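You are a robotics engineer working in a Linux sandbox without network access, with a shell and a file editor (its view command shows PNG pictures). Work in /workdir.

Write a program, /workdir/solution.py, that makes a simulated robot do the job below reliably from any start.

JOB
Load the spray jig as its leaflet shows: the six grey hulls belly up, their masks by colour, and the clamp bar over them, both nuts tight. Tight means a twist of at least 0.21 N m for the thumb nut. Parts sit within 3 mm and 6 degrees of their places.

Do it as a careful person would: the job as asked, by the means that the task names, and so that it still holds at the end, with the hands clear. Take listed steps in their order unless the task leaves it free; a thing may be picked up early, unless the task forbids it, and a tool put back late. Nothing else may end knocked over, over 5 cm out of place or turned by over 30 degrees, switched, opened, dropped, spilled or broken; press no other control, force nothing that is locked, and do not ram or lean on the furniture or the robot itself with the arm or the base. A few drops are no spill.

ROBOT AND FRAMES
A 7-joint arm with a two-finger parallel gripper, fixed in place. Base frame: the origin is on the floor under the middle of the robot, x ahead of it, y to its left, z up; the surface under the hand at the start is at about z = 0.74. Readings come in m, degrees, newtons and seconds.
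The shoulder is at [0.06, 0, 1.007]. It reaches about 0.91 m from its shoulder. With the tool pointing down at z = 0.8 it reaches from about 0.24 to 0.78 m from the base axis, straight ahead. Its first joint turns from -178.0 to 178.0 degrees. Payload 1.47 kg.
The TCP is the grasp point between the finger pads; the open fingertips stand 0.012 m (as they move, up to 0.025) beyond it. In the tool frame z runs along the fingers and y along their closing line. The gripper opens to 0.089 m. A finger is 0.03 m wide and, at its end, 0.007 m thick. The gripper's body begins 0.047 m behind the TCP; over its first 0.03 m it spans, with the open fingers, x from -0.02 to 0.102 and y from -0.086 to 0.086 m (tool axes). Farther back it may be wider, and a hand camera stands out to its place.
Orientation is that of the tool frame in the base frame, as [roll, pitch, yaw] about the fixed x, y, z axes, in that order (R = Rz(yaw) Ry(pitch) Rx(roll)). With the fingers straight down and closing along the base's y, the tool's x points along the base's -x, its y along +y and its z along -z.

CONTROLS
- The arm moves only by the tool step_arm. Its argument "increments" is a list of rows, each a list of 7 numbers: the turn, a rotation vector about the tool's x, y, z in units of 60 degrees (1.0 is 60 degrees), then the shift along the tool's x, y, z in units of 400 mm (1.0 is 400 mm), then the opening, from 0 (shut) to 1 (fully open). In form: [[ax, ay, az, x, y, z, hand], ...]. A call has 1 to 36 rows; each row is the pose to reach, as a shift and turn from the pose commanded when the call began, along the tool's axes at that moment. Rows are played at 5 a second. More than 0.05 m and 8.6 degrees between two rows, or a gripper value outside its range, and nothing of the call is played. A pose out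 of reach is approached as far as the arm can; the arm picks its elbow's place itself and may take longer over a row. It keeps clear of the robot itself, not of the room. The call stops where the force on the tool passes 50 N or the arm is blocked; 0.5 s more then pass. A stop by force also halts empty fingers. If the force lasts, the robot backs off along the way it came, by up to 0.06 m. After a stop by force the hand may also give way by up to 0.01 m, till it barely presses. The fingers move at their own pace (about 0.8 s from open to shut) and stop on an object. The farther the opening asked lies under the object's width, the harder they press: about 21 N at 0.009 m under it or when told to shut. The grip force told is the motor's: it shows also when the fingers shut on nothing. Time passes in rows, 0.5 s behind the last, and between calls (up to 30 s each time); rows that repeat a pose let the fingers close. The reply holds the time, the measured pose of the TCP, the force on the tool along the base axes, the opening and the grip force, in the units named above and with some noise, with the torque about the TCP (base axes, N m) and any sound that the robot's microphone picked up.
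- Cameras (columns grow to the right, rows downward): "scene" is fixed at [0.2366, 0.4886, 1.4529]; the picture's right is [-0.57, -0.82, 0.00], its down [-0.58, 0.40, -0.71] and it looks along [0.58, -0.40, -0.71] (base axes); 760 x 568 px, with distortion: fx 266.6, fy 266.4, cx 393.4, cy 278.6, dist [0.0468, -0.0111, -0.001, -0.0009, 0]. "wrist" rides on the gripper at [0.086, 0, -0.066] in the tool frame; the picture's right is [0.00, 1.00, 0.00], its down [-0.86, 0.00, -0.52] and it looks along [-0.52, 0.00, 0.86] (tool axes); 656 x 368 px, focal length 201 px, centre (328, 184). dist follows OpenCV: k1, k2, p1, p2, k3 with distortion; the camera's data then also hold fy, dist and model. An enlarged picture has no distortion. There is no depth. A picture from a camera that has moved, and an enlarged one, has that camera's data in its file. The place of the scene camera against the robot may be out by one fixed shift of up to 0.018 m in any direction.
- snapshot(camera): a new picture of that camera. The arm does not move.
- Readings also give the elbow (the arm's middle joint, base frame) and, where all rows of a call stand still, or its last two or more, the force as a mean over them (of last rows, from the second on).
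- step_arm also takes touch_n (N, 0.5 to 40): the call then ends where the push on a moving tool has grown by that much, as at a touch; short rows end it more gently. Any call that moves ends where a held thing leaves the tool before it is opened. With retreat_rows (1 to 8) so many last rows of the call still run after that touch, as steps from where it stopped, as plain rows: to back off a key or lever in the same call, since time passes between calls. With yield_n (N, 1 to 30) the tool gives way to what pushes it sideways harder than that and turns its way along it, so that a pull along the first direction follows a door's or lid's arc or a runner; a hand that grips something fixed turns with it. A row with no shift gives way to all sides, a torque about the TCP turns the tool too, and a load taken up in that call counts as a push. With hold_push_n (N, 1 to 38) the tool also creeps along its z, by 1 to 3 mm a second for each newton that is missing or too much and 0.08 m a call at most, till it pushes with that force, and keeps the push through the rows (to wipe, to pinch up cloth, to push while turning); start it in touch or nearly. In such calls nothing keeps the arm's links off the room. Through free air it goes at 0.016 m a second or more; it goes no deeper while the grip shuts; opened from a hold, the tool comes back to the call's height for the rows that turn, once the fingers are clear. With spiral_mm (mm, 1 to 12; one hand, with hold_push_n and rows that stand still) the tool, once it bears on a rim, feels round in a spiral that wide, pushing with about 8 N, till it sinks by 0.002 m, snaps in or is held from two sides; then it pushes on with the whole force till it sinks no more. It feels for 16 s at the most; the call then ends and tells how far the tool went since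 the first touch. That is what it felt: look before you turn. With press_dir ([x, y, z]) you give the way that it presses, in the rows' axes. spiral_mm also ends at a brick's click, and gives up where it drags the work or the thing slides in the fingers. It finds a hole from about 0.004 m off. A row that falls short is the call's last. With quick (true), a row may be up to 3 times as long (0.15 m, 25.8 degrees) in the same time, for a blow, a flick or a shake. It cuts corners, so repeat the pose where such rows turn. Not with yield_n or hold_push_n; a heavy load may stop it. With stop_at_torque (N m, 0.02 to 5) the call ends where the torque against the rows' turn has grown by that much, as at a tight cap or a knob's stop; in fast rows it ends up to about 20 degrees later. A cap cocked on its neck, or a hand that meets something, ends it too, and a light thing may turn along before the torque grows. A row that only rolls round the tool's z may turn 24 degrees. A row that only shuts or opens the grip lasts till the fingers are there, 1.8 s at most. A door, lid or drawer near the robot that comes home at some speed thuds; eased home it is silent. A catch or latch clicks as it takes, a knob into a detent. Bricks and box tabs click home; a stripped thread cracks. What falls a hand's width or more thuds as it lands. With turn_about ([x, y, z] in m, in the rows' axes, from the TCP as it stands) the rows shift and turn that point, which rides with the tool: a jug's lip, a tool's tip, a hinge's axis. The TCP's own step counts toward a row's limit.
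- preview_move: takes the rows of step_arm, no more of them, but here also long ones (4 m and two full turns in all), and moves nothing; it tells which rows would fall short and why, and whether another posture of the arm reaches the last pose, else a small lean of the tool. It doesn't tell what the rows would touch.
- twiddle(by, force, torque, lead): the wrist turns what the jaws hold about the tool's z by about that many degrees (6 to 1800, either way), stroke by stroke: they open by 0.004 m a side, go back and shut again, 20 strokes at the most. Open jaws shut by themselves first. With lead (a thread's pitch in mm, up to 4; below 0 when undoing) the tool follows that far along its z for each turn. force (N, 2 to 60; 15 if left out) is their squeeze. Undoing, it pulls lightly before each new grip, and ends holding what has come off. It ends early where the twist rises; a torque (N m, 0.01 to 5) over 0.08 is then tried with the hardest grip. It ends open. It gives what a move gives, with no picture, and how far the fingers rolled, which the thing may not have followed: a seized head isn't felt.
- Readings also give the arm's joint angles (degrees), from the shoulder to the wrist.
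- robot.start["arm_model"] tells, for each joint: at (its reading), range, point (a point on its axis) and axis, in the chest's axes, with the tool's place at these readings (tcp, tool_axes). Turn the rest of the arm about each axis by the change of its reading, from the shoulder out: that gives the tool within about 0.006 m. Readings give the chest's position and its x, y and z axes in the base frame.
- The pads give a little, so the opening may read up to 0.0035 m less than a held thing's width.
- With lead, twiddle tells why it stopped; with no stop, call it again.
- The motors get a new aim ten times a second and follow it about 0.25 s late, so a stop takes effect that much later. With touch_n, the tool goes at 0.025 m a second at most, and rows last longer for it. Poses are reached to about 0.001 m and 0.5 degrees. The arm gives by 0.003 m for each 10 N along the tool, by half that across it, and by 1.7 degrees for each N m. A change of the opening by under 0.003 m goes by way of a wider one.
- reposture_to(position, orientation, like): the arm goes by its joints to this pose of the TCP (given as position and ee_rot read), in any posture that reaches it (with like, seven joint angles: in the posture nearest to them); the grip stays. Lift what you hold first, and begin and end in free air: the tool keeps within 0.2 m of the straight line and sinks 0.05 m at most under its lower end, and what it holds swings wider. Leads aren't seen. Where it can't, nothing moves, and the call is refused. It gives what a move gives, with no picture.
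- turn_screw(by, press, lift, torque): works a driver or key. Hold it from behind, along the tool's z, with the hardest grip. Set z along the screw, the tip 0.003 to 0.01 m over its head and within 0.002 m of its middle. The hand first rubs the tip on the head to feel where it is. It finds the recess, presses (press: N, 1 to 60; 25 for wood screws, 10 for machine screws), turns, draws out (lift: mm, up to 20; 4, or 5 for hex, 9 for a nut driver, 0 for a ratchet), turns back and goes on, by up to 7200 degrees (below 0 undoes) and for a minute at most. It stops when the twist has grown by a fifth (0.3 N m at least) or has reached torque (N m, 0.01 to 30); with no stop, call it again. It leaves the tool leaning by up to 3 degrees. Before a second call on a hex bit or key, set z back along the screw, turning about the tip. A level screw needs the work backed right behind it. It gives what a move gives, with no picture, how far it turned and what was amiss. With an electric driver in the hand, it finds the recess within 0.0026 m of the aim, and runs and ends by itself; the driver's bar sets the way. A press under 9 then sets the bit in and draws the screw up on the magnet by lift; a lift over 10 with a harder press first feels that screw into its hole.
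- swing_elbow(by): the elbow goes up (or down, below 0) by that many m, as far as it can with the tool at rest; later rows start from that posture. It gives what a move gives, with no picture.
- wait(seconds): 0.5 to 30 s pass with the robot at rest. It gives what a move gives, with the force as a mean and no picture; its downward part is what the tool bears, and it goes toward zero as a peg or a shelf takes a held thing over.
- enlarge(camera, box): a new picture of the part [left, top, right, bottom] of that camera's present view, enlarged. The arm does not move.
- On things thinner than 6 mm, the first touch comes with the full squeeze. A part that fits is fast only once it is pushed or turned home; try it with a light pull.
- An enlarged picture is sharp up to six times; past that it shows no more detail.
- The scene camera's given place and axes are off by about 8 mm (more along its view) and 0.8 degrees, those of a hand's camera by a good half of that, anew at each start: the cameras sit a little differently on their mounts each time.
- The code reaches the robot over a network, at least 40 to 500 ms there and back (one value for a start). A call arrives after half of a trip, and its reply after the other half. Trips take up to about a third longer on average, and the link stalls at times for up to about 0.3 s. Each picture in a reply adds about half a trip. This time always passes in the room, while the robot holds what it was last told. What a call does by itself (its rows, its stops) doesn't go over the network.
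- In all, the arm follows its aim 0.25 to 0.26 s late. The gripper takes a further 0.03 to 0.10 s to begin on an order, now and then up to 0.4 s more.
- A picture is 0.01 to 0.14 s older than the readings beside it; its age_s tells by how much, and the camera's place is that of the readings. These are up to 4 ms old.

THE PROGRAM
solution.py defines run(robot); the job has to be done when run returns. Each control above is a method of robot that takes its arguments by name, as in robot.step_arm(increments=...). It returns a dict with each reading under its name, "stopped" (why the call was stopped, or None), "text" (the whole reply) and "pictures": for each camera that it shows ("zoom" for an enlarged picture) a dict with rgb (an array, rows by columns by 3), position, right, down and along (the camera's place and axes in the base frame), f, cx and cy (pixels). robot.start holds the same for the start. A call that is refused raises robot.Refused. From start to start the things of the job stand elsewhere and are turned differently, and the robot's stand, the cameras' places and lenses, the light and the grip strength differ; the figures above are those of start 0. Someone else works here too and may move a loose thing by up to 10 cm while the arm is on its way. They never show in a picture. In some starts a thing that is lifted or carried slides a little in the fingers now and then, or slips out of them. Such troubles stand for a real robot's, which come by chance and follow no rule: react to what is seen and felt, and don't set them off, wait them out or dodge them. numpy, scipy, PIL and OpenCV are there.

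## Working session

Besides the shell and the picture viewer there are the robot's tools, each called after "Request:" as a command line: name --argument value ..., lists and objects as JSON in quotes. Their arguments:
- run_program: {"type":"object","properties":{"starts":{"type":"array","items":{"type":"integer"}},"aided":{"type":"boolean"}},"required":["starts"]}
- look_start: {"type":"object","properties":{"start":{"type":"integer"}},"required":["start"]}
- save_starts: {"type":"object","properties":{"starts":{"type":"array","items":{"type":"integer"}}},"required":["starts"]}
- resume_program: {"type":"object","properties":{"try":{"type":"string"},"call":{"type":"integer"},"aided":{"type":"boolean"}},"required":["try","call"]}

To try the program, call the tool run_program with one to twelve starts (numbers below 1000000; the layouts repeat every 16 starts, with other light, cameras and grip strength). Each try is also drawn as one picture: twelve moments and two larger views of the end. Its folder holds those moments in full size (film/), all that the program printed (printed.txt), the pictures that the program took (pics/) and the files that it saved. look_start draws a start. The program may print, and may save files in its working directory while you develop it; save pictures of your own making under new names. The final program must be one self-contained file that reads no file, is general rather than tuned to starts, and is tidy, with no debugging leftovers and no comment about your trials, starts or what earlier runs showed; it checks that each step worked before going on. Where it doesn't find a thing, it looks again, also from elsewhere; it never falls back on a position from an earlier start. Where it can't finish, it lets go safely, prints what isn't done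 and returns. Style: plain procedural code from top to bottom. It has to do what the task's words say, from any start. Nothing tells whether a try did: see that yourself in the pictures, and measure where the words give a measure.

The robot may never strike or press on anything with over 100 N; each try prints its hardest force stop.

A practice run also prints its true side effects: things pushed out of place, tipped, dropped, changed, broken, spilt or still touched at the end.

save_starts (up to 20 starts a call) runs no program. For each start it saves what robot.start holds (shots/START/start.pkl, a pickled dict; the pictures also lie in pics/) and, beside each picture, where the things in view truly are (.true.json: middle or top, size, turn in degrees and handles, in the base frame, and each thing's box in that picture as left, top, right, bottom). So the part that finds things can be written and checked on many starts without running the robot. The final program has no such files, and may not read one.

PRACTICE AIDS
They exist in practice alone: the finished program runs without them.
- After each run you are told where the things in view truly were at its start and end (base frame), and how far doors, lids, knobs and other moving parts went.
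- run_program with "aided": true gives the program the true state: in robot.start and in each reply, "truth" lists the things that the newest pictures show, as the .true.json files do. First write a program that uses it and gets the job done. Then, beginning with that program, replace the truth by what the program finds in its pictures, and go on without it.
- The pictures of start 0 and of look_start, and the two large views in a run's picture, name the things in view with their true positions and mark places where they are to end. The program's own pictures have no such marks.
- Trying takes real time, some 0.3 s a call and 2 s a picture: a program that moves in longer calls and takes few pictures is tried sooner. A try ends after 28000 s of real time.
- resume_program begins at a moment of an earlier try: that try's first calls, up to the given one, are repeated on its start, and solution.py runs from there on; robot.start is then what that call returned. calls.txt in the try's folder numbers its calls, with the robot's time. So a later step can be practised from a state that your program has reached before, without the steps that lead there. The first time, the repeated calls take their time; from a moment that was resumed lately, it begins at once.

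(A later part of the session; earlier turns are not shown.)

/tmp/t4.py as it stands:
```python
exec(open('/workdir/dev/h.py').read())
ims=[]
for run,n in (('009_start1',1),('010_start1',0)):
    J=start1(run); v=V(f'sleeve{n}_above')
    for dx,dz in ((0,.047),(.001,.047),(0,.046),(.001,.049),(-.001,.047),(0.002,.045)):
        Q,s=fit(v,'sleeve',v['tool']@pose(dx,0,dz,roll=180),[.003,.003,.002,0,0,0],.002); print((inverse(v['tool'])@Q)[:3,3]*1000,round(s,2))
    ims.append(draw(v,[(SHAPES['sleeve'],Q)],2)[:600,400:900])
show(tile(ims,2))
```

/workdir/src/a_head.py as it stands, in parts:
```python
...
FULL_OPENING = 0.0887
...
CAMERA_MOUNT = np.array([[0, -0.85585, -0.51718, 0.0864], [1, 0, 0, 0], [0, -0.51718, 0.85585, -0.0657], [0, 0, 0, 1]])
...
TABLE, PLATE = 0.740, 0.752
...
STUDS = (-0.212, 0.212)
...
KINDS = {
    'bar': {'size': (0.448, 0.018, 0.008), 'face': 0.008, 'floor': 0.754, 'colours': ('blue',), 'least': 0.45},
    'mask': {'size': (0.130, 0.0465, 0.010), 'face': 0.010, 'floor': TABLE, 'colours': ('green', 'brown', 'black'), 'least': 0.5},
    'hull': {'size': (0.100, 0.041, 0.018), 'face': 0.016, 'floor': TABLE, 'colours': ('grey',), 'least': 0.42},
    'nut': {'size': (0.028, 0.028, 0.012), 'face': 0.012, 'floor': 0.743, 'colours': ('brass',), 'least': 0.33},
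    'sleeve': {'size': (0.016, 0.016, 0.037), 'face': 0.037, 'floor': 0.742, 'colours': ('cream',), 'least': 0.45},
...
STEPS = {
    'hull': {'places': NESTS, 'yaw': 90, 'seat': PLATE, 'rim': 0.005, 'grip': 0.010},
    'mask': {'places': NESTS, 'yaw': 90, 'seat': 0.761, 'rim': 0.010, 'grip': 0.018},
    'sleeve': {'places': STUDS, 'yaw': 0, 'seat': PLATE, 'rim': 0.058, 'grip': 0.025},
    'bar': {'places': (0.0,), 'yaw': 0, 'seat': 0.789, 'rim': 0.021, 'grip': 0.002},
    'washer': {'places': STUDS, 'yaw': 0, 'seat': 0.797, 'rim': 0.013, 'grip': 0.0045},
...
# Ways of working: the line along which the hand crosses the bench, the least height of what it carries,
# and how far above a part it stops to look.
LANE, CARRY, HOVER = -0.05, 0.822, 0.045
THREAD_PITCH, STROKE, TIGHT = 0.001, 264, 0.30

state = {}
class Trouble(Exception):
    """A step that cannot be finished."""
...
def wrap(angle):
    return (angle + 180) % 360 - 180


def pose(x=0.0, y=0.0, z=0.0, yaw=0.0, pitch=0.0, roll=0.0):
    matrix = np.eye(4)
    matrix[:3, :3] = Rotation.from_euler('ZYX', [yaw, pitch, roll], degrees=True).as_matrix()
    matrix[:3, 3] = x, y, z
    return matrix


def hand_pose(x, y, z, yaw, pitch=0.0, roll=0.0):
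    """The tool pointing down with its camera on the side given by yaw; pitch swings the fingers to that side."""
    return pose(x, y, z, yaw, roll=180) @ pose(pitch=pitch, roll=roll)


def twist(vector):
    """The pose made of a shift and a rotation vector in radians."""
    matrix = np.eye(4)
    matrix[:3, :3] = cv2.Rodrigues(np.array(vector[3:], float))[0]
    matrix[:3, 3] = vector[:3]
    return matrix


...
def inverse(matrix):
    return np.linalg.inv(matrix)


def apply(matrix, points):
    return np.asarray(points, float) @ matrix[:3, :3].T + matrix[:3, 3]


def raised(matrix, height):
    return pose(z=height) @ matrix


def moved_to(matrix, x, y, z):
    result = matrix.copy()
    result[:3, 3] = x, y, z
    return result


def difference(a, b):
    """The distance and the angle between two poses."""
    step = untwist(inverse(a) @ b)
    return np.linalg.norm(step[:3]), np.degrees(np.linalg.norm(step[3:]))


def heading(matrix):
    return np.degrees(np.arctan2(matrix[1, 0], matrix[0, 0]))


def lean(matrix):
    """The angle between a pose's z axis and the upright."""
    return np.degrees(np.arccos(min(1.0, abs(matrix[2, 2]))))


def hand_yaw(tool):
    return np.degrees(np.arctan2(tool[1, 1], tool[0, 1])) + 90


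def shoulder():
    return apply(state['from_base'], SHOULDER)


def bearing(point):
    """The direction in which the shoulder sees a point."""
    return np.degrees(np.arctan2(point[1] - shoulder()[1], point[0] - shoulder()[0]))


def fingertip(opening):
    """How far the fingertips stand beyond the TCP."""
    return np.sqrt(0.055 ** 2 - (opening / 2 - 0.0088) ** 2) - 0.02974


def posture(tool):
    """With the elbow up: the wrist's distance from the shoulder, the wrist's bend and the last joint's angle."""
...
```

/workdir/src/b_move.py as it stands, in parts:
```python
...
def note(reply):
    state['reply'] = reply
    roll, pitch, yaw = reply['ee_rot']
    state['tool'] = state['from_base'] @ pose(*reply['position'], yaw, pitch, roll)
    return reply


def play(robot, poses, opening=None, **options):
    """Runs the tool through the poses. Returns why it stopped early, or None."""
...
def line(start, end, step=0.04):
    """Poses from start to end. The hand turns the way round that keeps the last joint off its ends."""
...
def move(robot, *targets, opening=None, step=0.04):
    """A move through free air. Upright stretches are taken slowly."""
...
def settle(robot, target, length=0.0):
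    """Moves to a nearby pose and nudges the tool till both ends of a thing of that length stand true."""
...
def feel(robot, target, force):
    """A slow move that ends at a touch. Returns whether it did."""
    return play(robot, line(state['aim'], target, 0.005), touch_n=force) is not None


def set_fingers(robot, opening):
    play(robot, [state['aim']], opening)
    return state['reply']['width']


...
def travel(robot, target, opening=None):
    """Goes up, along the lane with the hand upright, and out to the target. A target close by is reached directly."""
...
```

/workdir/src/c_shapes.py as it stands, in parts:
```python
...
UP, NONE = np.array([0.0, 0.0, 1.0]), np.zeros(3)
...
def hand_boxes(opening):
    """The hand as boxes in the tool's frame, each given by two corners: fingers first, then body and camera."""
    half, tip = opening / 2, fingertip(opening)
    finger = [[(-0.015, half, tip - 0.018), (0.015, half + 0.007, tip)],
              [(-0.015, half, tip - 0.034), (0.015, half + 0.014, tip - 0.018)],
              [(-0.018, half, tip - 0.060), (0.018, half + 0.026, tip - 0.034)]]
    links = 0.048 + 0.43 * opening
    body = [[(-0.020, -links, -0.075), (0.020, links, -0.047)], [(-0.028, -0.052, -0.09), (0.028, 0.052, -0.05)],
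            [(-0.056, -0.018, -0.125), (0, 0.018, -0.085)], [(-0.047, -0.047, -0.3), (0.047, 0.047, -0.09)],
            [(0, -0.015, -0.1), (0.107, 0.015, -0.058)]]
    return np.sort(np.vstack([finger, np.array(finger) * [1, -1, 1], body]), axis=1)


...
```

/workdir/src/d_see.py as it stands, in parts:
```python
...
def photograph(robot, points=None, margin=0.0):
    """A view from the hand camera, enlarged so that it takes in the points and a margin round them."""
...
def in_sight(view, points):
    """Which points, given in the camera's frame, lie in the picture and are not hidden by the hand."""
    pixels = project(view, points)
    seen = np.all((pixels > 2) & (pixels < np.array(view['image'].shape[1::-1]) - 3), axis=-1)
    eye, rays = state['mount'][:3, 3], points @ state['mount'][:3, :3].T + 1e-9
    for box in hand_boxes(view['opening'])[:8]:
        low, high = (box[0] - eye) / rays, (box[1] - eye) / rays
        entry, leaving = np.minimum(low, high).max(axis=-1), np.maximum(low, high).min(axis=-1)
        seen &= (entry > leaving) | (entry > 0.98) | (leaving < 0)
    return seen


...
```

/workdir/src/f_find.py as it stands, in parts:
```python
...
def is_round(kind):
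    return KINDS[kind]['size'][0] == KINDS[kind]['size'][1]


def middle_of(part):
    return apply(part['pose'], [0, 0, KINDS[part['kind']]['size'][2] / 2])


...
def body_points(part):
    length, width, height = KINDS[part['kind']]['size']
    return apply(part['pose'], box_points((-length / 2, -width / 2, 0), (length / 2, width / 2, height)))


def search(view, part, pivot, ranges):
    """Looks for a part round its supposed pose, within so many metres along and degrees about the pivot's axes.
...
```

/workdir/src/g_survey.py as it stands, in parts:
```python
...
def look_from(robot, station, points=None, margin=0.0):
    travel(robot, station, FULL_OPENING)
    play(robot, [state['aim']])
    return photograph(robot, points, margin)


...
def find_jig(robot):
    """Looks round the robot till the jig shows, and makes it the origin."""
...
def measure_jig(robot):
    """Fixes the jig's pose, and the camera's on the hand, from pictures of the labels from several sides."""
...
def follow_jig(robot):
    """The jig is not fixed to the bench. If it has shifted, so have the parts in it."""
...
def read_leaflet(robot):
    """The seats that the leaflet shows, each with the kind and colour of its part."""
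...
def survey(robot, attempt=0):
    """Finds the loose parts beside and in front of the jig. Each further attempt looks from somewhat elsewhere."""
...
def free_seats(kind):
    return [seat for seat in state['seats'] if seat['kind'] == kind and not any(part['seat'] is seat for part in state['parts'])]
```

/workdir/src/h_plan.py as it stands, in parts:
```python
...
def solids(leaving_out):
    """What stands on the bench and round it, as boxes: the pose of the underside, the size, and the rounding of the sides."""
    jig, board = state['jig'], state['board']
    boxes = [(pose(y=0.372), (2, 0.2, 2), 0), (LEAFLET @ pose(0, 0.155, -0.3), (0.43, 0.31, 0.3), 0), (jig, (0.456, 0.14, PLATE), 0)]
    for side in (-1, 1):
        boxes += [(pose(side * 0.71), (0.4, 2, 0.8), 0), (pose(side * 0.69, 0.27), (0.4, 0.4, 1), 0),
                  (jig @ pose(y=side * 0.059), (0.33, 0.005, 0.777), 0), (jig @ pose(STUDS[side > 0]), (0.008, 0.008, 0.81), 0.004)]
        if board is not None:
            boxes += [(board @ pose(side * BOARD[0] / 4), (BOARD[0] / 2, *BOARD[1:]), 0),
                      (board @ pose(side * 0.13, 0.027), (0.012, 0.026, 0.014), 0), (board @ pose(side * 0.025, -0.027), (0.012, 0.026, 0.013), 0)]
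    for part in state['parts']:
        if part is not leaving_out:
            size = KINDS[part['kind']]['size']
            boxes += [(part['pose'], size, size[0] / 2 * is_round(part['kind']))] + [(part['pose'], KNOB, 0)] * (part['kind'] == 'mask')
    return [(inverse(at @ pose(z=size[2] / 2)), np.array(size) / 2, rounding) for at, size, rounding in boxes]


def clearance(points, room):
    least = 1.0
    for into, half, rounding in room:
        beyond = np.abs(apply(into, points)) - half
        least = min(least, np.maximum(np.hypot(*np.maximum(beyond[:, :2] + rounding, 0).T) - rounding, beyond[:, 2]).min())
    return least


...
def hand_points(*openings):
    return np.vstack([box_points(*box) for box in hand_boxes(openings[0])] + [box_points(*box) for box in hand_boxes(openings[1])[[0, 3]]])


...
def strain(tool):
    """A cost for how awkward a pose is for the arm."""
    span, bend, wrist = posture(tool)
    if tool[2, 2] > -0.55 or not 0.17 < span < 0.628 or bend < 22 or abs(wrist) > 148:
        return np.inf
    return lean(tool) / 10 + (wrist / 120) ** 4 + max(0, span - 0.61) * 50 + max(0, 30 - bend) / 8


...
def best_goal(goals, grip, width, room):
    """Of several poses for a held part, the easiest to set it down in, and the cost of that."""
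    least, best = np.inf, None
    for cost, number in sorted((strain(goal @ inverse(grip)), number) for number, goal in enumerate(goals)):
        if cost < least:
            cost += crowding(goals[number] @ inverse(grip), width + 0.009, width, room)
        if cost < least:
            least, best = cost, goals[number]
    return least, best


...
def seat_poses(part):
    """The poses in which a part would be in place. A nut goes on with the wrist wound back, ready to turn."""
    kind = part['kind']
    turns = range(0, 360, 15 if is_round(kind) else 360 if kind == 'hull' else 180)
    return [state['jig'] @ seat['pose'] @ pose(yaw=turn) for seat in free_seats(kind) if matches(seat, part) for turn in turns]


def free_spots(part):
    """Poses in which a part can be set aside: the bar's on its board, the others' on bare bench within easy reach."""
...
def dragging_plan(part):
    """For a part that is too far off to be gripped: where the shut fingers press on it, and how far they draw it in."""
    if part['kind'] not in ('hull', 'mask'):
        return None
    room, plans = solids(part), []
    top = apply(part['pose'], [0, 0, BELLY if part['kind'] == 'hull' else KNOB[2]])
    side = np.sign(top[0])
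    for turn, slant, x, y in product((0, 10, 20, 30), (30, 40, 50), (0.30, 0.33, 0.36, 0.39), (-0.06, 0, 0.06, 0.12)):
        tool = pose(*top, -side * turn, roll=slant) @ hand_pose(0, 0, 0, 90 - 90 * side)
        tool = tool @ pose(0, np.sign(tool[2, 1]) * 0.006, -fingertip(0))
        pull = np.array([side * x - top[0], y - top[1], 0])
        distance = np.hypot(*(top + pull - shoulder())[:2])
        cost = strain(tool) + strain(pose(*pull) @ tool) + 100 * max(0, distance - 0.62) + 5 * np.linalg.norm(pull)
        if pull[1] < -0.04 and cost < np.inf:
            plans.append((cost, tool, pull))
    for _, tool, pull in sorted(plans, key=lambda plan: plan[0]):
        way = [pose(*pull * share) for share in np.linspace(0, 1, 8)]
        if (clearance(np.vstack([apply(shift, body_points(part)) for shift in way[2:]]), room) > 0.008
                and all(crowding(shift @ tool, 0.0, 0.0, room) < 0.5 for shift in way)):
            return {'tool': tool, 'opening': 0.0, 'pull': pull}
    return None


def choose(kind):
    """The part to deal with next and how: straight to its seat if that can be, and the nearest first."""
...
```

View /workdir/v.png

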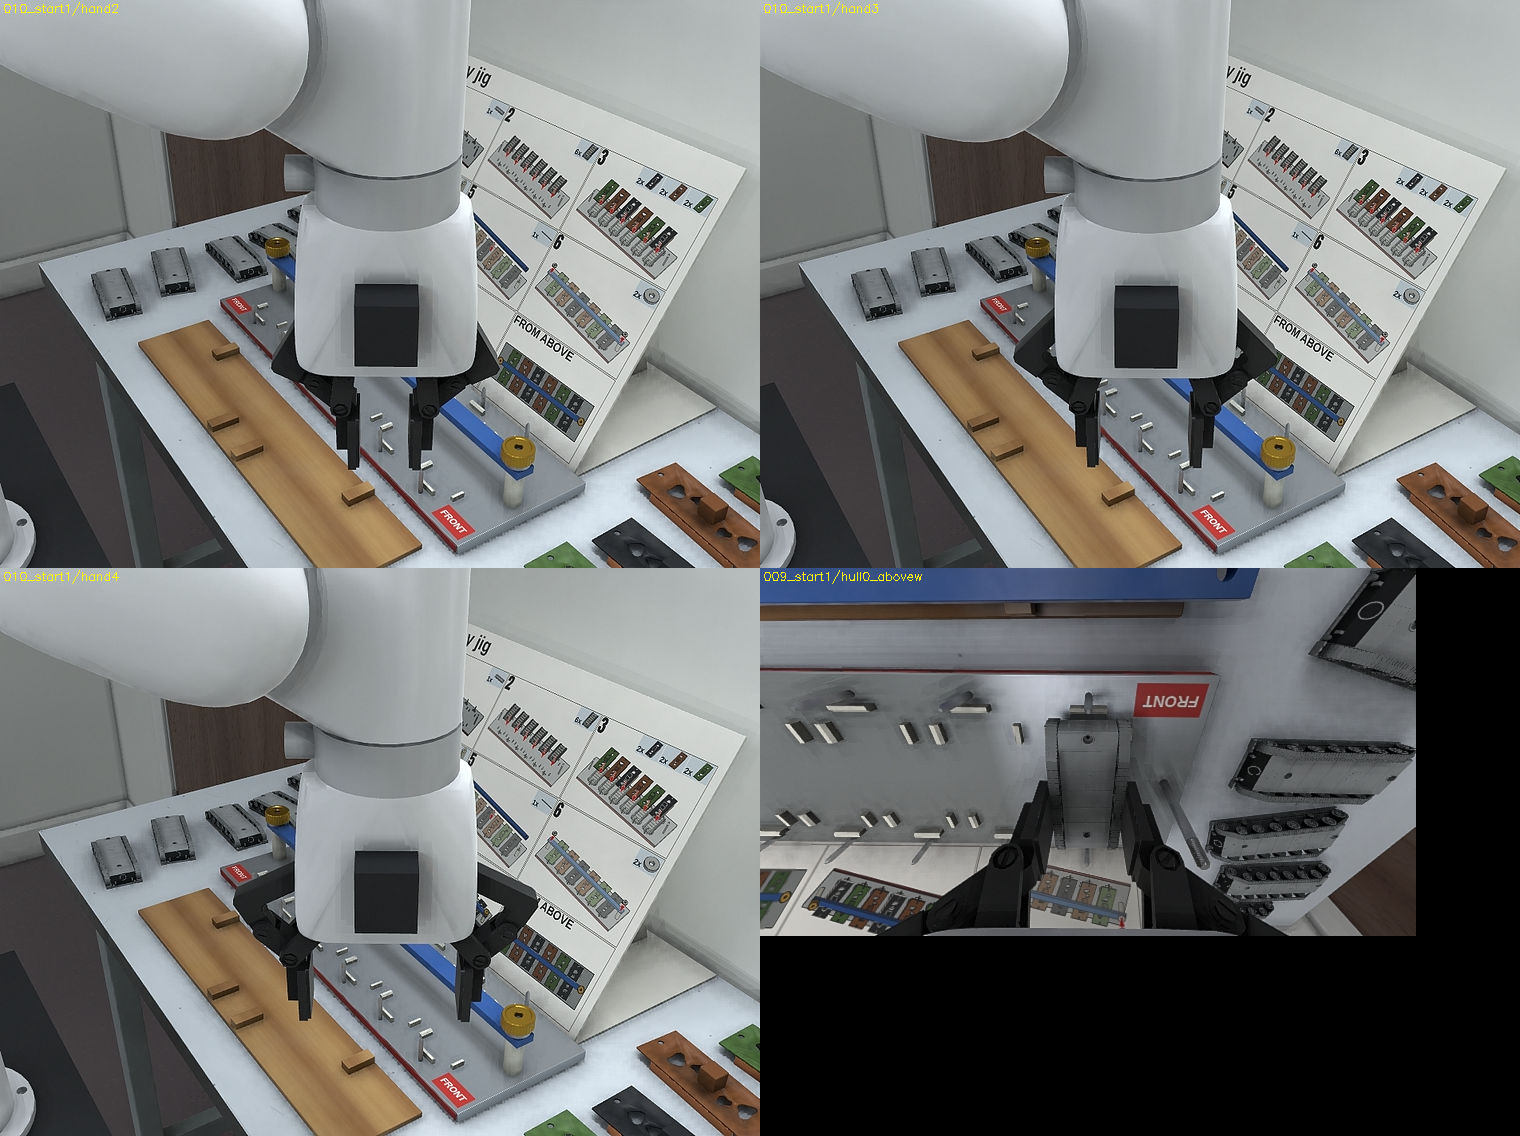

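```bash
cd /workdir; python - <<'E'
s=open('src/c_shapes.py').read()
s=s.replace('''              [(-0.018, half, tip - 0.060), (0.018, half + 0.026, tip - 0.034)]]''','''              [(-0.018, half, tip - 0.057), (0.018, half + 0.023, tip - 0.034)],
              [(-0.018, half, tip - 0.072), (0.018, half + 0.040, tip - 0.057)]]''')
open('src/c_shapes.py','w').write(s)
s=open('src/d_see.py').read()
s=s.replace("hand_boxes(view['opening'])[:8]","hand_boxes(view['opening'])[:10]")
open('src/d_see.py','w').write(s)
s=open('src/h_plan.py').read()
s=s.replace("[[0, 3]]","[[0, 4]]").replace("width + 0.009","width + RELEASE").replace("(0.008, 0.008, 0.81), 0.004)","(0.006, 0.006, 0.81), 0.003)")
s=s.replace(" A nut goes on with the wrist wound back, ready to turn.","")
open('src/h_plan.py','w').write(s)
s=open('src/a_head.py').read()
s=s.replace('''# and how far above a part it stops to look.
LANE, CARRY, HOVER = -0.05, 0.822, 0.045
''','''# how far above a part it stops to look, and how much it opens to let go.
LANE, CARRY, HOVER, RELEASE = -0.05, 0.822, 0.045, 0.007
''')
open('src/a_head.py','w').write(s)
E
cat > src/i_handle.py <<'E'
# ---------------------------------------------------------------- handling parts

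def look_at(robot, part, leeway=0.012):
    """Measures a part under the hand. Raises Trouble if it is not about where it was supposed to be."""
    kind = part['kind']
    view = photograph(robot, body_points(part), leeway)
    pivot = pose(*middle_of(part))
    if kind == 'bar':
        part['pose'], support = search(view, part, pivot, (0, leeway, 0.004, 0, 2, 2))
    elif is_round(kind):
        part['pose'], support = search(view, part, pivot, (leeway, leeway, 0.006, 0, 0, 12 * (lean(part['pose']) > 45)))
        part['pose'], support = search(view, part, pose(*middle_of(part)), (0.002, 0.002, 0.003, 24, 24, 0))
    else:
        part['pose'], support = search(view, part, pivot, (leeway, leeway, 0, 0, 0, 1000 * leeway))
    if support < KINDS[kind]['least']:
        raise Trouble(f'a {kind} is not where it was')


def look_at_bar(robot, bar):
    """The bar's ends cannot be seen once it is held, so its holes are measured beforehand."""
    ends = [apply(bar['pose'], [(stud, 0, 0.008)]) for stud in STUDS]
    station = hand_pose(*middle_of(bar)[:2], 0.97, 90)
    views = [look_from(robot, station, ends[0], 0.03), photograph(robot, ends[1], 0.03)]
    for leeway in (0.008, 0.002):
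        bar['pose'], support = fit(views, 'bar', bar['pose'], [0.005, 0.005, 0.005, 0, 0.002, 0.02], leeway)
    if support < KINDS['bar']['least']:
        raise Trouble('the bar is not where it was')


def look_at_grip(robot):
    """Measures how the held part sits in the fingers, between which it may slide and swing."""
    part = state['held']
    part['pose'] = state['tool'] @ part['grip']
    view = photograph(robot, body_points(part), 0.008)
    part['pose'] = view['tool'] @ part['grip']
    pivot = view['tool'] @ pose(z=fingertip(part['width']) - 0.005)
    at, support = search(view, part, pivot, (0.01 * (part['kind'] != 'bar'), 0, 0.01, 0, 20, 0))
    if support < KINDS[part['kind']]['least']:
        raise Trouble(f'the {part["kind"]} does not sit as it should in the fingers')
    part['grip'] = inverse(view['tool']) @ at


def pick_up(robot, part, plan):
    travel(robot, raised(plan['tool'], 0.03), plan['opening'])
    if feel(robot, plan['tool'], 4) and state['tool'][2, 3] > plan['tool'][2, 3] + 0.003:
        raise Trouble(f'the fingers met something on their way to a {part["kind"]}')
    if abs(set_fingers(robot, 0) - plan['width']) > 0.003:
        set_fingers(robot, plan['opening'])
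        raise Trouble(f'the fingers did not close on the {part["kind"]} as planned')
    grip = inverse(state['tool']) @ plan['pose']
    part.update(grip=pose(y=-apply(grip, [0, 0, STEPS[part['kind']]['grip']])[1]) @ grip, width=plan['width'], seat=None)
    state['held'] = part
    move(robot, raised(state['aim'], 0.02), step=0.01)


def lower(robot, goals, rim):
    """Takes the held part to the easiest of the goals and lowers it till it bears. Returns that goal and the gap left."""
    part = state['held']
    room = solids(part)
    _, goal = best_goal(goals, part['grip'], part['width'], room)
    if goal is not None:
        travel(robot, raised(goal @ inverse(part['grip']), rim + 0.012))
        look_at_grip(robot)
    if goal is None or strain(goal @ inverse(part['grip'])) == np.inf:
        raise Trouble(f'the {part["kind"]} cannot be set down as it is held')
    target = goal @ inverse(part['grip'])
    settle(robot, raised(target, rim + 0.003), KINDS[part['kind']]['size'][0])
    feel(robot, raised(target, -0.003), 5)
    return goal, state['tool'][2, 3] - target[2, 3]


def insert(robot, allowed):
    """Lowers the held part into a seat, feeling round for it if it bears on a rim. Returns the seat."""
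    part = state['held']
    goals, rim = seat_poses(part), STEPS[part['kind']]['rim']
    for _ in range(3):
        goal, gap = lower(robot, goals, rim)
        if gap > allowed:
            down = state['aim'][:3, :3].T @ -UP
            play(robot, [state['aim']] * 2, hold_push_n=8, spiral_mm=4, press_dir=down.tolist())
            state['aim'] = state['tool']
            gap = (state['tool'] - goal @ inverse(part['grip']))[2, 3]
        if gap < allowed:
            return min(free_seats(part['kind']), key=lambda seat: difference(state['jig'] @ seat['pose'], goal)[0])
        goals = [goal]
    raise Trouble(f'a {part["kind"]} would not go into its place')


def release(robot):
    part, state['held'] = state['held'], None
    part['pose'] = state['tool'] @ part['grip']
    set_fingers(robot, part['width'] + RELEASE)
    move(robot, raised(state['aim'], 0.015), raised(state['aim'], HOVER), step=0.015)


def in_place(part, seat):
    at = inverse(state['jig'] @ seat['pose']) @ part['pose']
    turn = 0 if is_round(part['kind']) else abs(wrap(heading(at))) if part['kind'] == 'hull' else abs(wrap(2 * heading(at))) / 2
    return np.linalg.norm(at[:3, 3]) < 0.0025 and max(turn, lean(at)) < 4


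def put_in_place(robot):
    part = state['held']
    if part['kind'] == 'nut':
        part['seat'] = insert(robot, 0.0085)
        screw_down(robot, part)
        return
    seat = insert(robot, 0.0025)
    release(robot)
    look_at(robot, part, 0.005)
    if in_place(part, seat):
        part['seat'] = seat


def set_aside(robot):
    lower(robot, free_spots(state['held']), 0.005)
    release(robot)


def drag(robot, part, plan):
    """Presses lightly on a part with the shut fingers and draws it nearer."""
    travel(robot, raised(plan['tool'], 0.02), 0.0)
    if not feel(robot, raised(plan['tool'], -0.006), 3):
        raise Trouble(f'the fingers did not meet the {part["kind"]}')
    start = state['aim']
    play(robot, line(start, pose(*plan['pull']) @ start, 0.012), hold_push_n=4, press_dir=(start[:3, :3].T @ -UP).tolist())
    state['aim'] = state['tool']
    part['pose'] = pose(*(state['tool'] - start)[:2, 3]) @ part['pose']
    move(robot, raised(state['aim'], HOVER))


# ---------------------------------------------------------------- the nuts

def turned(tool, axis, angle):
    """The tool's pose after following a nut clockwise by an angle about an upright axis."""
    return pose(*axis, -THREAD_PITCH * angle / 360, -angle) @ pose(*-axis) @ tool


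def regrip(robot, nut, wound, opening):
    """Opens, winds the wrist back to that many degrees before its middle, and closes on the nut again."""
    seat = state['jig'] @ nut['seat']['pose']
    target = hand_pose(*seat[:2, 3], seat[2, 3] + 0.002 + fingertip(nut['width']), bearing(seat[:2, 3]) + wound)
    set_fingers(robot, nut['width'] + 0.01)
    angle = posture(target)[2] - posture(state['aim'])[2]
    count = int(abs(angle) / 23) + 1
    play(robot, [state['aim'] @ pose(yaw=angle * step / count) for step in range(1, count + 1)])
    settle(robot, target)
    if abs(set_fingers(robot, opening) - nut['width']) > 0.003:
        raise Trouble('a nut is no longer on its stud')


def screw_down(robot, nut):
    """Runs a nut down its stud with a light grip and a light push, then tightens it against the measured twist."""
    seat = state['jig'] @ nut['seat']['pose']
    axis = seat[:2, 3]
    for stroke in range(20):
        angles = np.arange(8, STROKE / 2 - posture(state['aim'])[2] + 1, 8)
        stopped = play(robot, [turned(state['aim'], axis, angle) for angle in angles], hold_push_n=3, stop_at_torque=0.12)
        state.update(aim=state['tool'], held=None)
        if stopped or stroke > 10:
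            set_fingers(robot, nut['width'] + 0.01)
            nut['pose'] = raised(seat, 0.003)
            nut['pose'], _ = search(photograph(robot, body_points(nut), 0.008), nut, seat, (0.001, 0.001, 0.006, 0, 0, 0))
            if nut['pose'][2, 3] < seat[2, 3] + 0.0007:
                break
        regrip(robot, nut, STROKE / 2, nut['width'] - 0.004)
    else:
        raise Trouble('a nut would not run down its stud')
    regrip(robot, nut, STROKE / 2, 0)
    for _ in range(80):
        play(robot, [turned(state['aim'], axis, 3)])
        if abs(state['reply']['torque'][2]) > TIGHT and abs(np.mean([note(robot.wait(seconds=0.5))['torque'][2] for _ in range(3)])) > TIGHT:
            nut['tight'] = True
            break
    set_fingers(robot, nut['width'] + 0.01)
    move(robot, raised(state['aim'], HOVER))
    if not nut.get('tight'):
        raise Trouble('a nut would not get tight')


E
cat > src/j_run.py <<'E'
# ---------------------------------------------------------------- the job

def advance(robot, kind):
    """Deals with one part: puts it in place, or makes that possible."""
    part, way, plan = choose(kind)
    if part['kind'] == 'bar':
        look_at_bar(robot, part)
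    else:
        travel(robot, raised(plan['tool'], HOVER), max(plan['opening'], 0.03))
        look_at(robot, part)
    plan = way(part)
    if plan and way is dragging_plan:
        drag(robot, part, plan)
    elif plan:
        pick_up(robot, part, plan)
        (put_in_place if way is seating_plan else set_aside)(robot)


def let_go(robot):
    """Frees the hand after a setback: what it still holds is set down on the bench."""
    part = state['held']
    if part is not None and set_fingers(robot, 0) < part['width'] / 2:
        state['held'] = part = None
    if part is None:
        set_fingers(robot, max(state['reply']['width'] + 0.004, 0.02))
        move(robot, raised(state['aim'], max(0, CARRY + 0.03 - state['aim'][2, 3])))
        return
    try:
        set_aside(robot)
    except Trouble:
        feel(robot, moved_to(state['aim'], *state['aim'][:2, 3], TABLE), 5)
        release(robot)


def load(robot, kind):
    """Does one step of the leaflet. After a setback it looks over the whole bench again."""
    setbacks, troubled = 0, False
    for _ in range(8 + 4 * len(STEPS[kind]['places'])):
        try:
            if troubled:
                let_go(robot)
                follow_jig(robot)
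                survey(robot, setbacks - 1)
            troubled = False
            if not free_seats(kind):
                return
            advance(robot, kind)
        except Trouble as trouble:
            setbacks, troubled = setbacks + 1, True
            print(f'Setback: {trouble}.')
            if setbacks > 8:
                break
    raise Trouble(f'the {kind} step could not be finished')


def run(robot):
    state.update(from_base=np.eye(4), jig=np.eye(4), mount=CAMERA_MOUNT, offsets=[], white=np.float32([180, 180, 180]),
                 focal=robot.start['pictures']['wrist']['f'], opening=FULL_OPENING, held=None, board=None, parts=[], seats=[])
    note(robot.start)
    state['aim'] = state['tool']
    try:
        find_jig(robot)
        if not measure_jig(robot) and not measure_jig(robot):
            raise Trouble('the labels of the jig could not be measured')
        state['seats'] = read_leaflet(robot)
        survey(robot)
        for kind in STEPS:
            load(robot, kind)
            follow_jig(robot)
        print('The jig is loaded and both nuts are tight.')
    except (Trouble, robot.Refused) as trouble:
        missing = [f'{len(free_seats(kind))} x {kind}' for kind in STEPS if free_seats(kind)]
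        print(f'Not done, because {trouble}. Not in place: {", ".join(missing) or "all parts"}.')
        let_go(robot)
E
timeout 550 python dev/t4.py
```

```text
100 7s/1.6 h~4:146>-2 h:127>3 h:121>-9 h:115>10 hDRAG30(192) h:131>-16 hDRAG40(269) h~5:144>15 m:54>-3 m:50>3 m:59>-9 m:60>-16 m~20:-52>-107 m~35:-49>-120 s:-2>-6 s:-5>7 b:-89>-89 w:-3>-67 w:4>68 n:2>-6 n:-3>7
101 7s/1.1 h:138>2 h:138>-5 h:130>9 h:100>17 hASIDE~10:-61>-103 h:90>-12 hDRAG30(206) h:127>23 m:49>2 m:47>9 m:60>-5 m:62>-12 m:61>17 m~15:144>-50 s:15>-1 s:-14>-3 b:-77>-83 w:8>-61 w:17>71 n:-1>-1 n:5>-3
102 16s/2.6 h:-5>-9 h:130>-18 h:126>7 h:129>-1 hASIDE:-81>-90 h:89>16 hDRAG50(98) h:119>-25 m:28>7 m:45>-1 m:48>16 m:51>-25 m:53>-9 m~5:55>-21 s~10:-2>-1 s:-5>-7 b:82>84 w:-3>58 w:-14>-67 nASIDE~9:1>-10 n:0>-1 nASIDE~9:9>0 n:0>-7
103 30s/2.0 h:-82>-1 h:-65>5 h:122>-8 h:107>-15 hASIDE~25:93>0 h:0>11 sASIDE:26>0 sASIDE:0>0 sASIDE:0>0 sASIDE:0>0 sASIDE:0>0 sASIDE:0>0 sASIDE:0>0 sASIDE:0>0 m:39>5 m:50>-21 m:51>11 m:59>-1 m~20:-48>109 mDRAG50(271) m:42>-15 s:0>2 s:-6>3 b:83>84 w:-3>63 w:-11>-72 n:1>2 n:-2>3
106 10s/1.5 h:-30>2 h:122>-5 h:111>9 h:125>17 hASIDE~10:-63>103 h:-90>-12 hDRAG30(284) h:123>23 m:48>2 m:56>9 m:60>-5 m:63>-12 m:69>17 m~25:142>-44 s:0>-1 s:0>-3 b:-78>-83 w:7>-61 w:16>71 n:-4>-1 nASIDE~9:-4>10 n:0>-3
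107 17s/2.0 h:-3>-27 h:133>-18 h:126>-9 h:123>-34 hASIDE:-62>-90 h:89>0 hDRAG50(99) h:120>10 m:16>0 m:31>-9 m:41>10 m:56>71 m:-38>55 m~10:143>48 s~39:29>-144 s:-4>3 b:65>76 w~10:-16>40 w:-35>-71 nASIDE~19:-4>0 n:0>3 nASIDE~9:-9>-10 n:0>5
108 10s/1.8 h:35>2 h:21>-5 h:118>9 h:132>17 hASIDE~4:-67>-97 h:89>-12 hDRAG30(274) h:143>23 m:48>2 m:51>9 m:60>-5 m:62>-12 m:68>17 m~20:147>-46 s:0>-1 s:0>-3 b:-81>-83 w:4>-61 w:13>71 n:38>-1 nASIDE~9:-3>0 n:0>-3
109 41s/2.7 h~5:-5>145 h:143>-20 h:125>-11 h:119>8 hASIDE:-57>90 h:-90>-1 sASIDE:-7>0 sASIDE:0>0 sASIDE:0>0 sASIDE:0>0 sASIDE:0>0 sASIDE:0>0 sASIDE:0>0 sASIDE:0>0 m:26>8 m:21>-1 m:54>-28 m:30>18 m:52>-11 m!:53>-20 s:-1>-4 s:0>-4 b:79>83 w~20:-1>37 w~10:-11>-51 nASIDE~9:2>-10 n:0>-4 nASIDE~9:9>0 n:0>-4
110 36s/2.4 h:129>0 h:117>-7 h:110>-15 h:104>-21 h~10:118>-38 sASIDE:-8>0 sASIDE:0>0 sASIDE:0>0 sASIDE:0>0 sASIDE:0>0 sASIDE:0>0 sASIDE:0>0 sASIDE:0>0 sASIDE:0>0 m:28>0 m:49>-7 m:50>7 m:50>-28 m~15:-43>99 m~40:-71>128 s:-5>-1 s:0>-2 b:75>78 w:-12>57 w:-21>-76 n:-5>-1 n:-4>-2
111 43s/3.0 h:122>-16 h:126>-24 h:119>-7 h:121>0 h~5:-55>143 sASIDE:-9>0 sASIDE:0>0 sASIDE:0>0 sASIDE:0>0 sASIDE:0>0 sASIDE:0>0 sASIDE:0>0 sASIDE:0>0 sASIDE:0>0 m:30>0 m:35>-7 m:43>9 m:44>-31 m:52>-16 m~20:117>43 s:0>1 s:-3>-6 b:72>77 w:-19>53 w:-29>-73 n:-6>1 n:0>-6
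```

```bash
cd /workdir; cat > dev/t5.py <<'E'
exec(open('/workdir/dev/h.py').read())
out=pickle.load(open('/workdir/dev/surveys.pkl','rb'))
for r,(kept,b,fb) in out.items():
    state.update(from_base=fb,jig=np.eye(4),board=b,held=None)
    for kind in ('hull','mask'):
        part=max([p for p in kept if p['kind']==kind],key=lambda p:p['pose'][1,3]); state['parts']=[part]+[p for p in kept if p['kind']=='sleeve']
        room=solids(part); top=apply(part['pose'],[0,0,BELLY if kind=='hull' else .028]); side=np.sign(top[0]); row=[]
        for turn,slant in product((0,20),(30,40,50)):
            tool = pose(*top, -side * turn, roll=slant) @ hand_pose(0, 0, 0, 90 - 90 * side)
            tool = tool @ pose(0, np.sign(tool[2, 1]) * 0.006, -fingertip(0))
            pts=apply(tool,hand_points(0.,0.)); c=[clearance(pts,[s]) for s in room]
            row.append('%.3f/%d/%d/%d'%(posture(tool)[0],min(c)*1000,np.argmin(c),(pts[:,2].min()-TABLE)*1000))
        print(r[-3:],kind,top[:2]*1000,round(heading(part['pose'])),'r%.2f'%np.hypot(*(top-shoulder())[:2]),*row)
E
python dev/t5.py; python - <<'E'
import re
for f in ('010_start4','010_start7','010_start9'):
    for l in open(f'/workdir/runs/{f}/log.txt'):
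        if l.startswith(('touch','dragged','fetchhover')): print(f,l[:110].rstrip())
E
```

```text
100 hull [-372.22  208.57] -19 r0.83 0.648/10/4/13 0.627/10/4/13 0.619/10/4/13 0.636/25/4/13 0.610/29/4/13 0.661/34/4/13
100 mask [338.14 217.47] 0 r0.82 0.636/41/0/27 0.614/44/0/27 0.610/44/11/27 0.625/32/0/27 0.598/32/1/27 0.660/28/1/27
101 hull [-321.38  205.87] 1 r0.78 0.605/50/1/13 0.590/50/1/13 0.585/50/1/13 0.590/24/1/13 0.602/17/1/13 0.624/14/1/13
101 mask [331.77 215.81] 6 r0.75 0.568/43/0/27 0.562/46/0/27 0.563/47/0/27 0.556/32/1/27 0.632/28/1/27 0.596/22/1/27
102 hull [-344.06  217.88] -1 r0.70 0.529/38/4/13 0.531/38/4/13 0.521/38/4/13 0.511/32/0/13 0.586/36/1/13 0.545/33/1/13
102 mask [321.01 205.88] 7 r0.72 0.546/50/1/27 0.537/50/1/27 0.532/50/1/27 0.527/24/1/27 0.587/18/1/27 0.558/14/1/27
103 hull [-338.54  215.68] -32 r0.80 0.617/43/0/13 0.599/44/4/13 0.606/44/4/13 0.608/34/0/13 0.584/32/1/13 0.646/27/1/13
103 mask [341.31 210.99] 9 r0.84 0.657/41/11/27 0.634/41/11/27 0.624/41/11/27 0.644/39/0/27 0.617/37/1/27 0.659/31/1/27
106 hull [-307.88  212.66] 13 r0.78 0.604/36/1/13 0.588/36/1/13 0.585/36/1/13 0.589/11/1/13 0.604/5/1/13 0.624/2/1/13
106 mask [320.81 211.12] 179 r0.74 0.560/47/0/27 0.558/49/1/27 0.558/49/1/27 0.547/24/1/27 0.629/17/1/27 0.587/13/1/27
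107 hull [-307.71  216.71] -4 r0.62 0.479/36/1/13 0.482/36/1/13 0.453/36/1/13 0.555/10/1/13 0.508/4/1/13 0.464/0/1/13
107 mask [380.16 202.05] 172 r0.74 0.575/2/11/27 0.562/2/11/27 0.555/2/11/27 0.552/17/11/27 0.558/21/11/27 0.554/26/11/27
108 hull [-332.2   208.21] -7 r0.79 0.613/50/4/13 0.596/50/4/13 0.591/50/4/13 0.597/33/1/13 0.598/28/1/13 0.629/22/1/13
108 mask [344.62 220.88] 0 r0.76 0.578/38/0/27 0.568/38/11/27 0.570/38/11/27 0.565/29/0/27 0.621/36/0/27 0.605/33/1/27
109 hull [-387.26  211.9 ] 162 r0.67 0.510/0/4/13 0.507/0/4/13 0.498/0/4/13 0.506/10/4/13 0.554/14/4/13 0.508/19/4/13
109 mask [296.79 210.97] 7 r0.67 0.501/25/1/27 0.498/25/1/27 0.490/25/1/27 0.494/1/1/27 0.549/0/1/27 0.502/0/1/27
110 hull [-339.7   209.33] 14 r0.73 0.550/43/4/13 0.565/43/4/13 0.553/43/4/13 0.538/40/1/13 0.620/33/1/13 0.576/30/1/13
110 mask [337.87 204.42] 1 r0.81 0.637/45/11/27 0.617/45/11/27 0.608/45/11/27 0.620/38/1/27 0.598/34/1/27 0.637/28/1/27
111 hull [-324.61  206.71] 2 r0.66 0.497/52/0/13 0.518/53/1/13 0.491/53/1/13 0.488/27/1/13 0.551/20/1/13 0.508/15/1/13
111 mask [330.42 211.13] 13 r0.75 0.583/47/0/27 0.569/50/0/27 0.562/52/0/27 0.564/32/1/27 0.584/26/1/27 0.587/20/1/27
010_start4 touch      t141 p[-376.18  119.78  775.2 ] F[-0.57 -0.28  1.2 ] T[0.   0.   0.03] w0.0 f18 q7 -9 e[-1.8  -1.57
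010_start4 dragged    t145 p[-338.14  -11.17  774.9 ] F[-1.41  0.85  3.6 ] T[ 0.04 -0.02 -0.01] w0.0 f18 q7 25 e[ 0.45  0
010_start4 touch      t191 p[-370.38  198.41  774.9 ] F[ 0.14 -0.57  1.1 ] T[0.02 0.01 0.  ] w0.0 f17 q7 -31 e[-0.17  0.2
010_start4 dragged    t196 p[-336.79   -7.85  774.8 ] F[0.35 1.06 4.3 ] T[ 0.07 -0.01 -0.01] w0.0 f18 q7 26 e[ 1.65  1.63
010_start4 fetchhover t236 p[338.28 207.89 821.1 ] F[ 0.14 -0.42  0.7 ] T[ 0.02  0.   -0.01] w33.5 f0 q7 -75 e[ 0.28 -0.6
010_start4 fetchhover t264 p[364.94 136.68 820.9 ] F[ 0.35 -0.21  0.  ] T[ 0.    0.02 -0.04] w34.5 f0 q7 -79 e[ 0.41 -0.0
010_start7 touch      t139 p[-366.    123.32  781.1 ] F[-0.07 -1.06  1.1 ] T[ 0.01  0.   -0.02] w0.1 f19 q7 29 e[ 0.29 -0
010_start7 dragged    t142 p[-339.06   -6.58  781.1 ] F[-0.78  0.21  3.7 ] T[ 0.04 -0.03  0.03] w0.1 f19 q7 30 e[-1.46  0
010_start7 touch      t185 p[-336.79  208.81  781.3 ] F[-0.35 -0.49  1.  ] T[0.02 0.   0.01] w0.0 f19 q7 24 e[ 0.29 -0.45
010_start7 dragged    t190 p[-337.71   -6.36  781.1 ] F[0.07 0.35 4.4 ] T[ 0.07 -0.04  0.03] w0.0 f19 q7 29 e[ 1.08  1.2
010_start7 fetchhover t229 p[342.59 202.3  821.7 ] F[-0.64 -0.64  0.2 ] T[0.   0.   0.01] w34.1 f0 q7 -78 e[-0.23  0.04
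010_start7 fetchhover t254 p[336.02 124.03 822.  ] F[0.14 1.13 0.4 ] T[ 0.02 -0.03  0.03] w34.5 f0 q7 -81 e[ 0.31  0.1
010_start9 touch      t127 p[-357.23  129.12  781.5 ] F[0.42 0.57 1.6 ] T[-0.01 -0.02 -0.03] w0.0 f22 q7 -99 e[ 0.36 -0.1
010_start9 dragged    t131 p[-336.51   -7.42  782.9 ] F[ 0.28 -0.28  0.3 ] T[-0.01 -0.02  0.03] w0.0 f22 q7 -31 e[ 0.8
010_start9 touch      t173 p[-327.89  183.49  798.1 ] F[0.49 0.35 0.3 ] T[-0.05 -0.02  0.  ] w0.0 f22 q7 -127 e[  0.93 -1
010_start9 dragged    t178 p[-332.84  -38.82  821.2 ] F[-0.    0.28 -1.1 ] T[ 0.01 -0.02  0.01] w0.0 f22 q7 -60 e[  4.12
010_start9 fetchhover t219 p[393.36  -2.76 882.8 ] F[ 0.21 -0.35 -0.1 ] T[ 0.02 -0.02 -0.01] w34.3 f0 q7 -176 e[ -15.99 -
010_start9 fetchhover t244 p[ 716.51 -220.26  868.5 ] F[ 0.07  0.07 -0.1 ] T[ 0.01  0.   -0.01] w33.8 f0 q7 -158 e[ 385.1
```

```bash
cd /workdir; sed -i 's/product((0, 10, 20, 30), (30, 40, 50), (0.30/product((0, 10, 20, 30), (10, 20, 30, 35, 40), (0.30/' src/h_plan.py; cat > dev/t5.py <<'E'
exec(open('/workdir/dev/h.py').read())
out=pickle.load(open('/workdir/dev/surveys.pkl','rb'))
for r,(kept,b,fb) in out.items():
    state.update(from_base=fb,jig=np.eye(4),board=b,held=None)
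    for kind in ('hull','mask'):
        part=max([p for p in kept if p['kind']==kind],key=lambda p:p['pose'][1,3]); state['parts']=[part]+[p for p in kept if p['kind']=='sleeve']
        plan=dragging_plan(part); top=middle_of(part)
        print(r[-3:],kind,top[:2]*1000,'r%.2f'%np.hypot(*(top-shoulder())[:2]),plan and (round(lean(plan['tool'])),round(hand_yaw(plan['tool'])),plan['pull']*1000,np.round(posture(plan['tool']),3),np.round(posture(pose(*plan['pull'])@plan['tool']),3)))
E
python dev/t5.py; timeout 500 python dev/t4.py 103 109 110 111
```

```text
100 hull [-372.22  208.57] r0.83 (40, 180, array([ -17.78, -268.57,    0.  ]), array([  0.63,  28.06, -27.4 ]), array([ 0.46, 27.25, 28.95]))
100 mask [338.14 217.47] r0.82 (35, 0, array([  51.86, -277.47,    0.  ]), array([ 0.62, 30.13, 40.59]), array([  0.46,  24.86, -15.32]))
101 hull [-321.38  205.87] r0.78 (30, 180, array([  -8.62, -205.87,    0.  ]), array([  0.6 ,  31.53, -36.47]), array([ 0.47, 22.8 ,  3.31]))
101 mask [331.77 215.81] r0.75 (20, 0, array([  28.23, -155.81,    0.  ]), array([ 0.6 , 38.34, 57.74]), array([ 0.48, 24.1 , 36.91]))
102 hull [-344.06  217.88] r0.70 (10, 180, array([ 14.06, -97.88,   0.  ]), array([  0.59,  46.07, -59.23]), array([  0.5 ,  33.14, -53.28]))
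102 mask [321.01 205.88] r0.72 (10, 0, array([   8.99, -145.88,    0.  ]), array([ 0.61, 51.53, 54.69]), array([ 0.49, 35.84, 42.17]))
103 hull [-338.54  215.68] r0.80 None
103 mask [341.31 210.99] r0.84 None
106 hull [-307.88  212.66] r0.78 (20, 190, array([ -82.12, -272.66,    0.  ]), array([  0.63,  43.25, -65.41]), array([  0.47,  24.81, -25.52]))
106 mask [320.81 211.12] r0.74 (10, -10, array([   9.19, -151.12,    0.  ]), array([ 0.63, 55.31, 77.07]), array([ 0.49, 33.3 , 67.83]))
107 hull [-307.71  216.71] r0.62 (10, 180, array([-52.29, -96.71,   0.  ]), array([  0.51,  33.41, -63.5 ]), array([  0.44,  27.63, -50.75]))
107 mask [380.16 202.05] r0.74 (10, -20, array([-80.16, -82.05,   0.  ]), array([ 0.62, 54.25, 67.12]), array([ 0.51, 34.98, 65.88]))
108 hull [-332.2   208.21] r0.79 (30, 180, array([ -57.8 , -268.21,    0.  ]), array([  0.61,  33.39, -36.99]), array([ 0.47, 28.3 ,  8.26]))
108 mask [344.62 220.88] r0.76 (20, 0, array([  15.38, -160.88,    0.  ]), array([ 0.61, 40.64, 57.36]), array([ 0.48, 24.1 , 36.91]))
109 hull [-387.26  211.9 ] r0.67 (10, 210, array([ -2.74, -91.9 ,   0.  ]), array([  0.56,  39.12, -88.59]), array([  0.48,  29.53, -82.11]))
109 mask [296.79 210.97] r0.67 (10, 0, array([  3.21, -90.97,   0.  ]), array([ 0.56, 42.55, 53.06]), array([ 0.48, 34.2 , 45.25]))
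110 hull [-339.7   209.33] r0.73 (10, 180, array([ -20.3 , -149.33,    0.  ]), array([  0.62,  51.86, -67.42]), array([  0.49,  32.06, -56.41]))
110 mask [337.87 204.42] r0.81 (35, 0, array([  -7.87, -264.42,    0.  ]), array([ 0.63, 35.87, 29.15]), array([  0.46,  29.2 , -18.29]))
111 hull [-324.61  206.71] r0.66 (10, 180, array([ -5.39, -86.71,   0.  ]), array([  0.55,  39.16, -64.27]), array([  0.47,  29.98, -58.  ]))
111 mask [330.42 211.13] r0.75 (20, 0, array([  29.58, -211.13,    0.  ]), array([ 0.61, 43.94, 42.47]), array([ 0.49, 31.8 , 14.7 ]))
103 52s/2.8 h:-82>-1 h:-65>5 h:122>-8 h:107>-15 hASIDE~25:93>0 h:0>11 sASIDE:26>0 sASIDE:0>0 sASIDE:0>0 sASIDE:0>0 sASIDE:0>0 sASIDE:0>0 sASIDE:0>0 sASIDE:0>0 m:39>5 m:50>-21 m:51>11 m:59>-1 m~20:-48>109 sASIDE:8>0 nASIDE:-2>14 nASIDE:0>0 bASIDE:83>83 bASIDE:83>83 bASIDE:83>83 bASIDE:83>83 bASIDE:83>83 bASIDE:83>83 s:0>2 s:0>3 b:83>84 w:-3>63 w:-11>-72 n:1>2 n:0>3
109 18s/1.8 h~5:-5>145 h:143>-20 h:125>-11 h:119>8 hASIDE:-57>90 h:-90>-1 hDRAG9(91) hASIDE:144>-90 h:90>18 m:26>8 m:21>-1 m:54>-28 m:30>18 m:52>-11 m!:53>-20 s:-7>-4 s:-1>-4 b:79>83 w~20:-1>37 w~10:-11>-51 nASIDE~9:2>-10 n:0>-4 nASIDE~9:9>0 n:0>-4
110 7s/1.5 h:129>0 h:117>-7 h:110>-15 h:104>-21 h~10:118>-38 hDRAG9(150) h:102>7 m:28>0 m:49>-7 m:50>7 m:50>-28 m~15:-43>99 m~40:-71>128 s:-5>-1 s:6>-2 b:75>78 w:-12>57 w:-21>-76 n:-5>-1 n:-4>-2
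111 8s/1.5 h:122>-16 h:126>-24 h:119>-7 h:121>0 h~5:-55>143 hDRAG9(86) h:112>9 m:30>0 m:35>-7 m:43>9 m:44>-31 m:52>-16 m~20:117>43 s:5>1 s:-3>-6 b:72>77 w:-19>53 w:-29>-73 n:-6>1 n:0>-6
```

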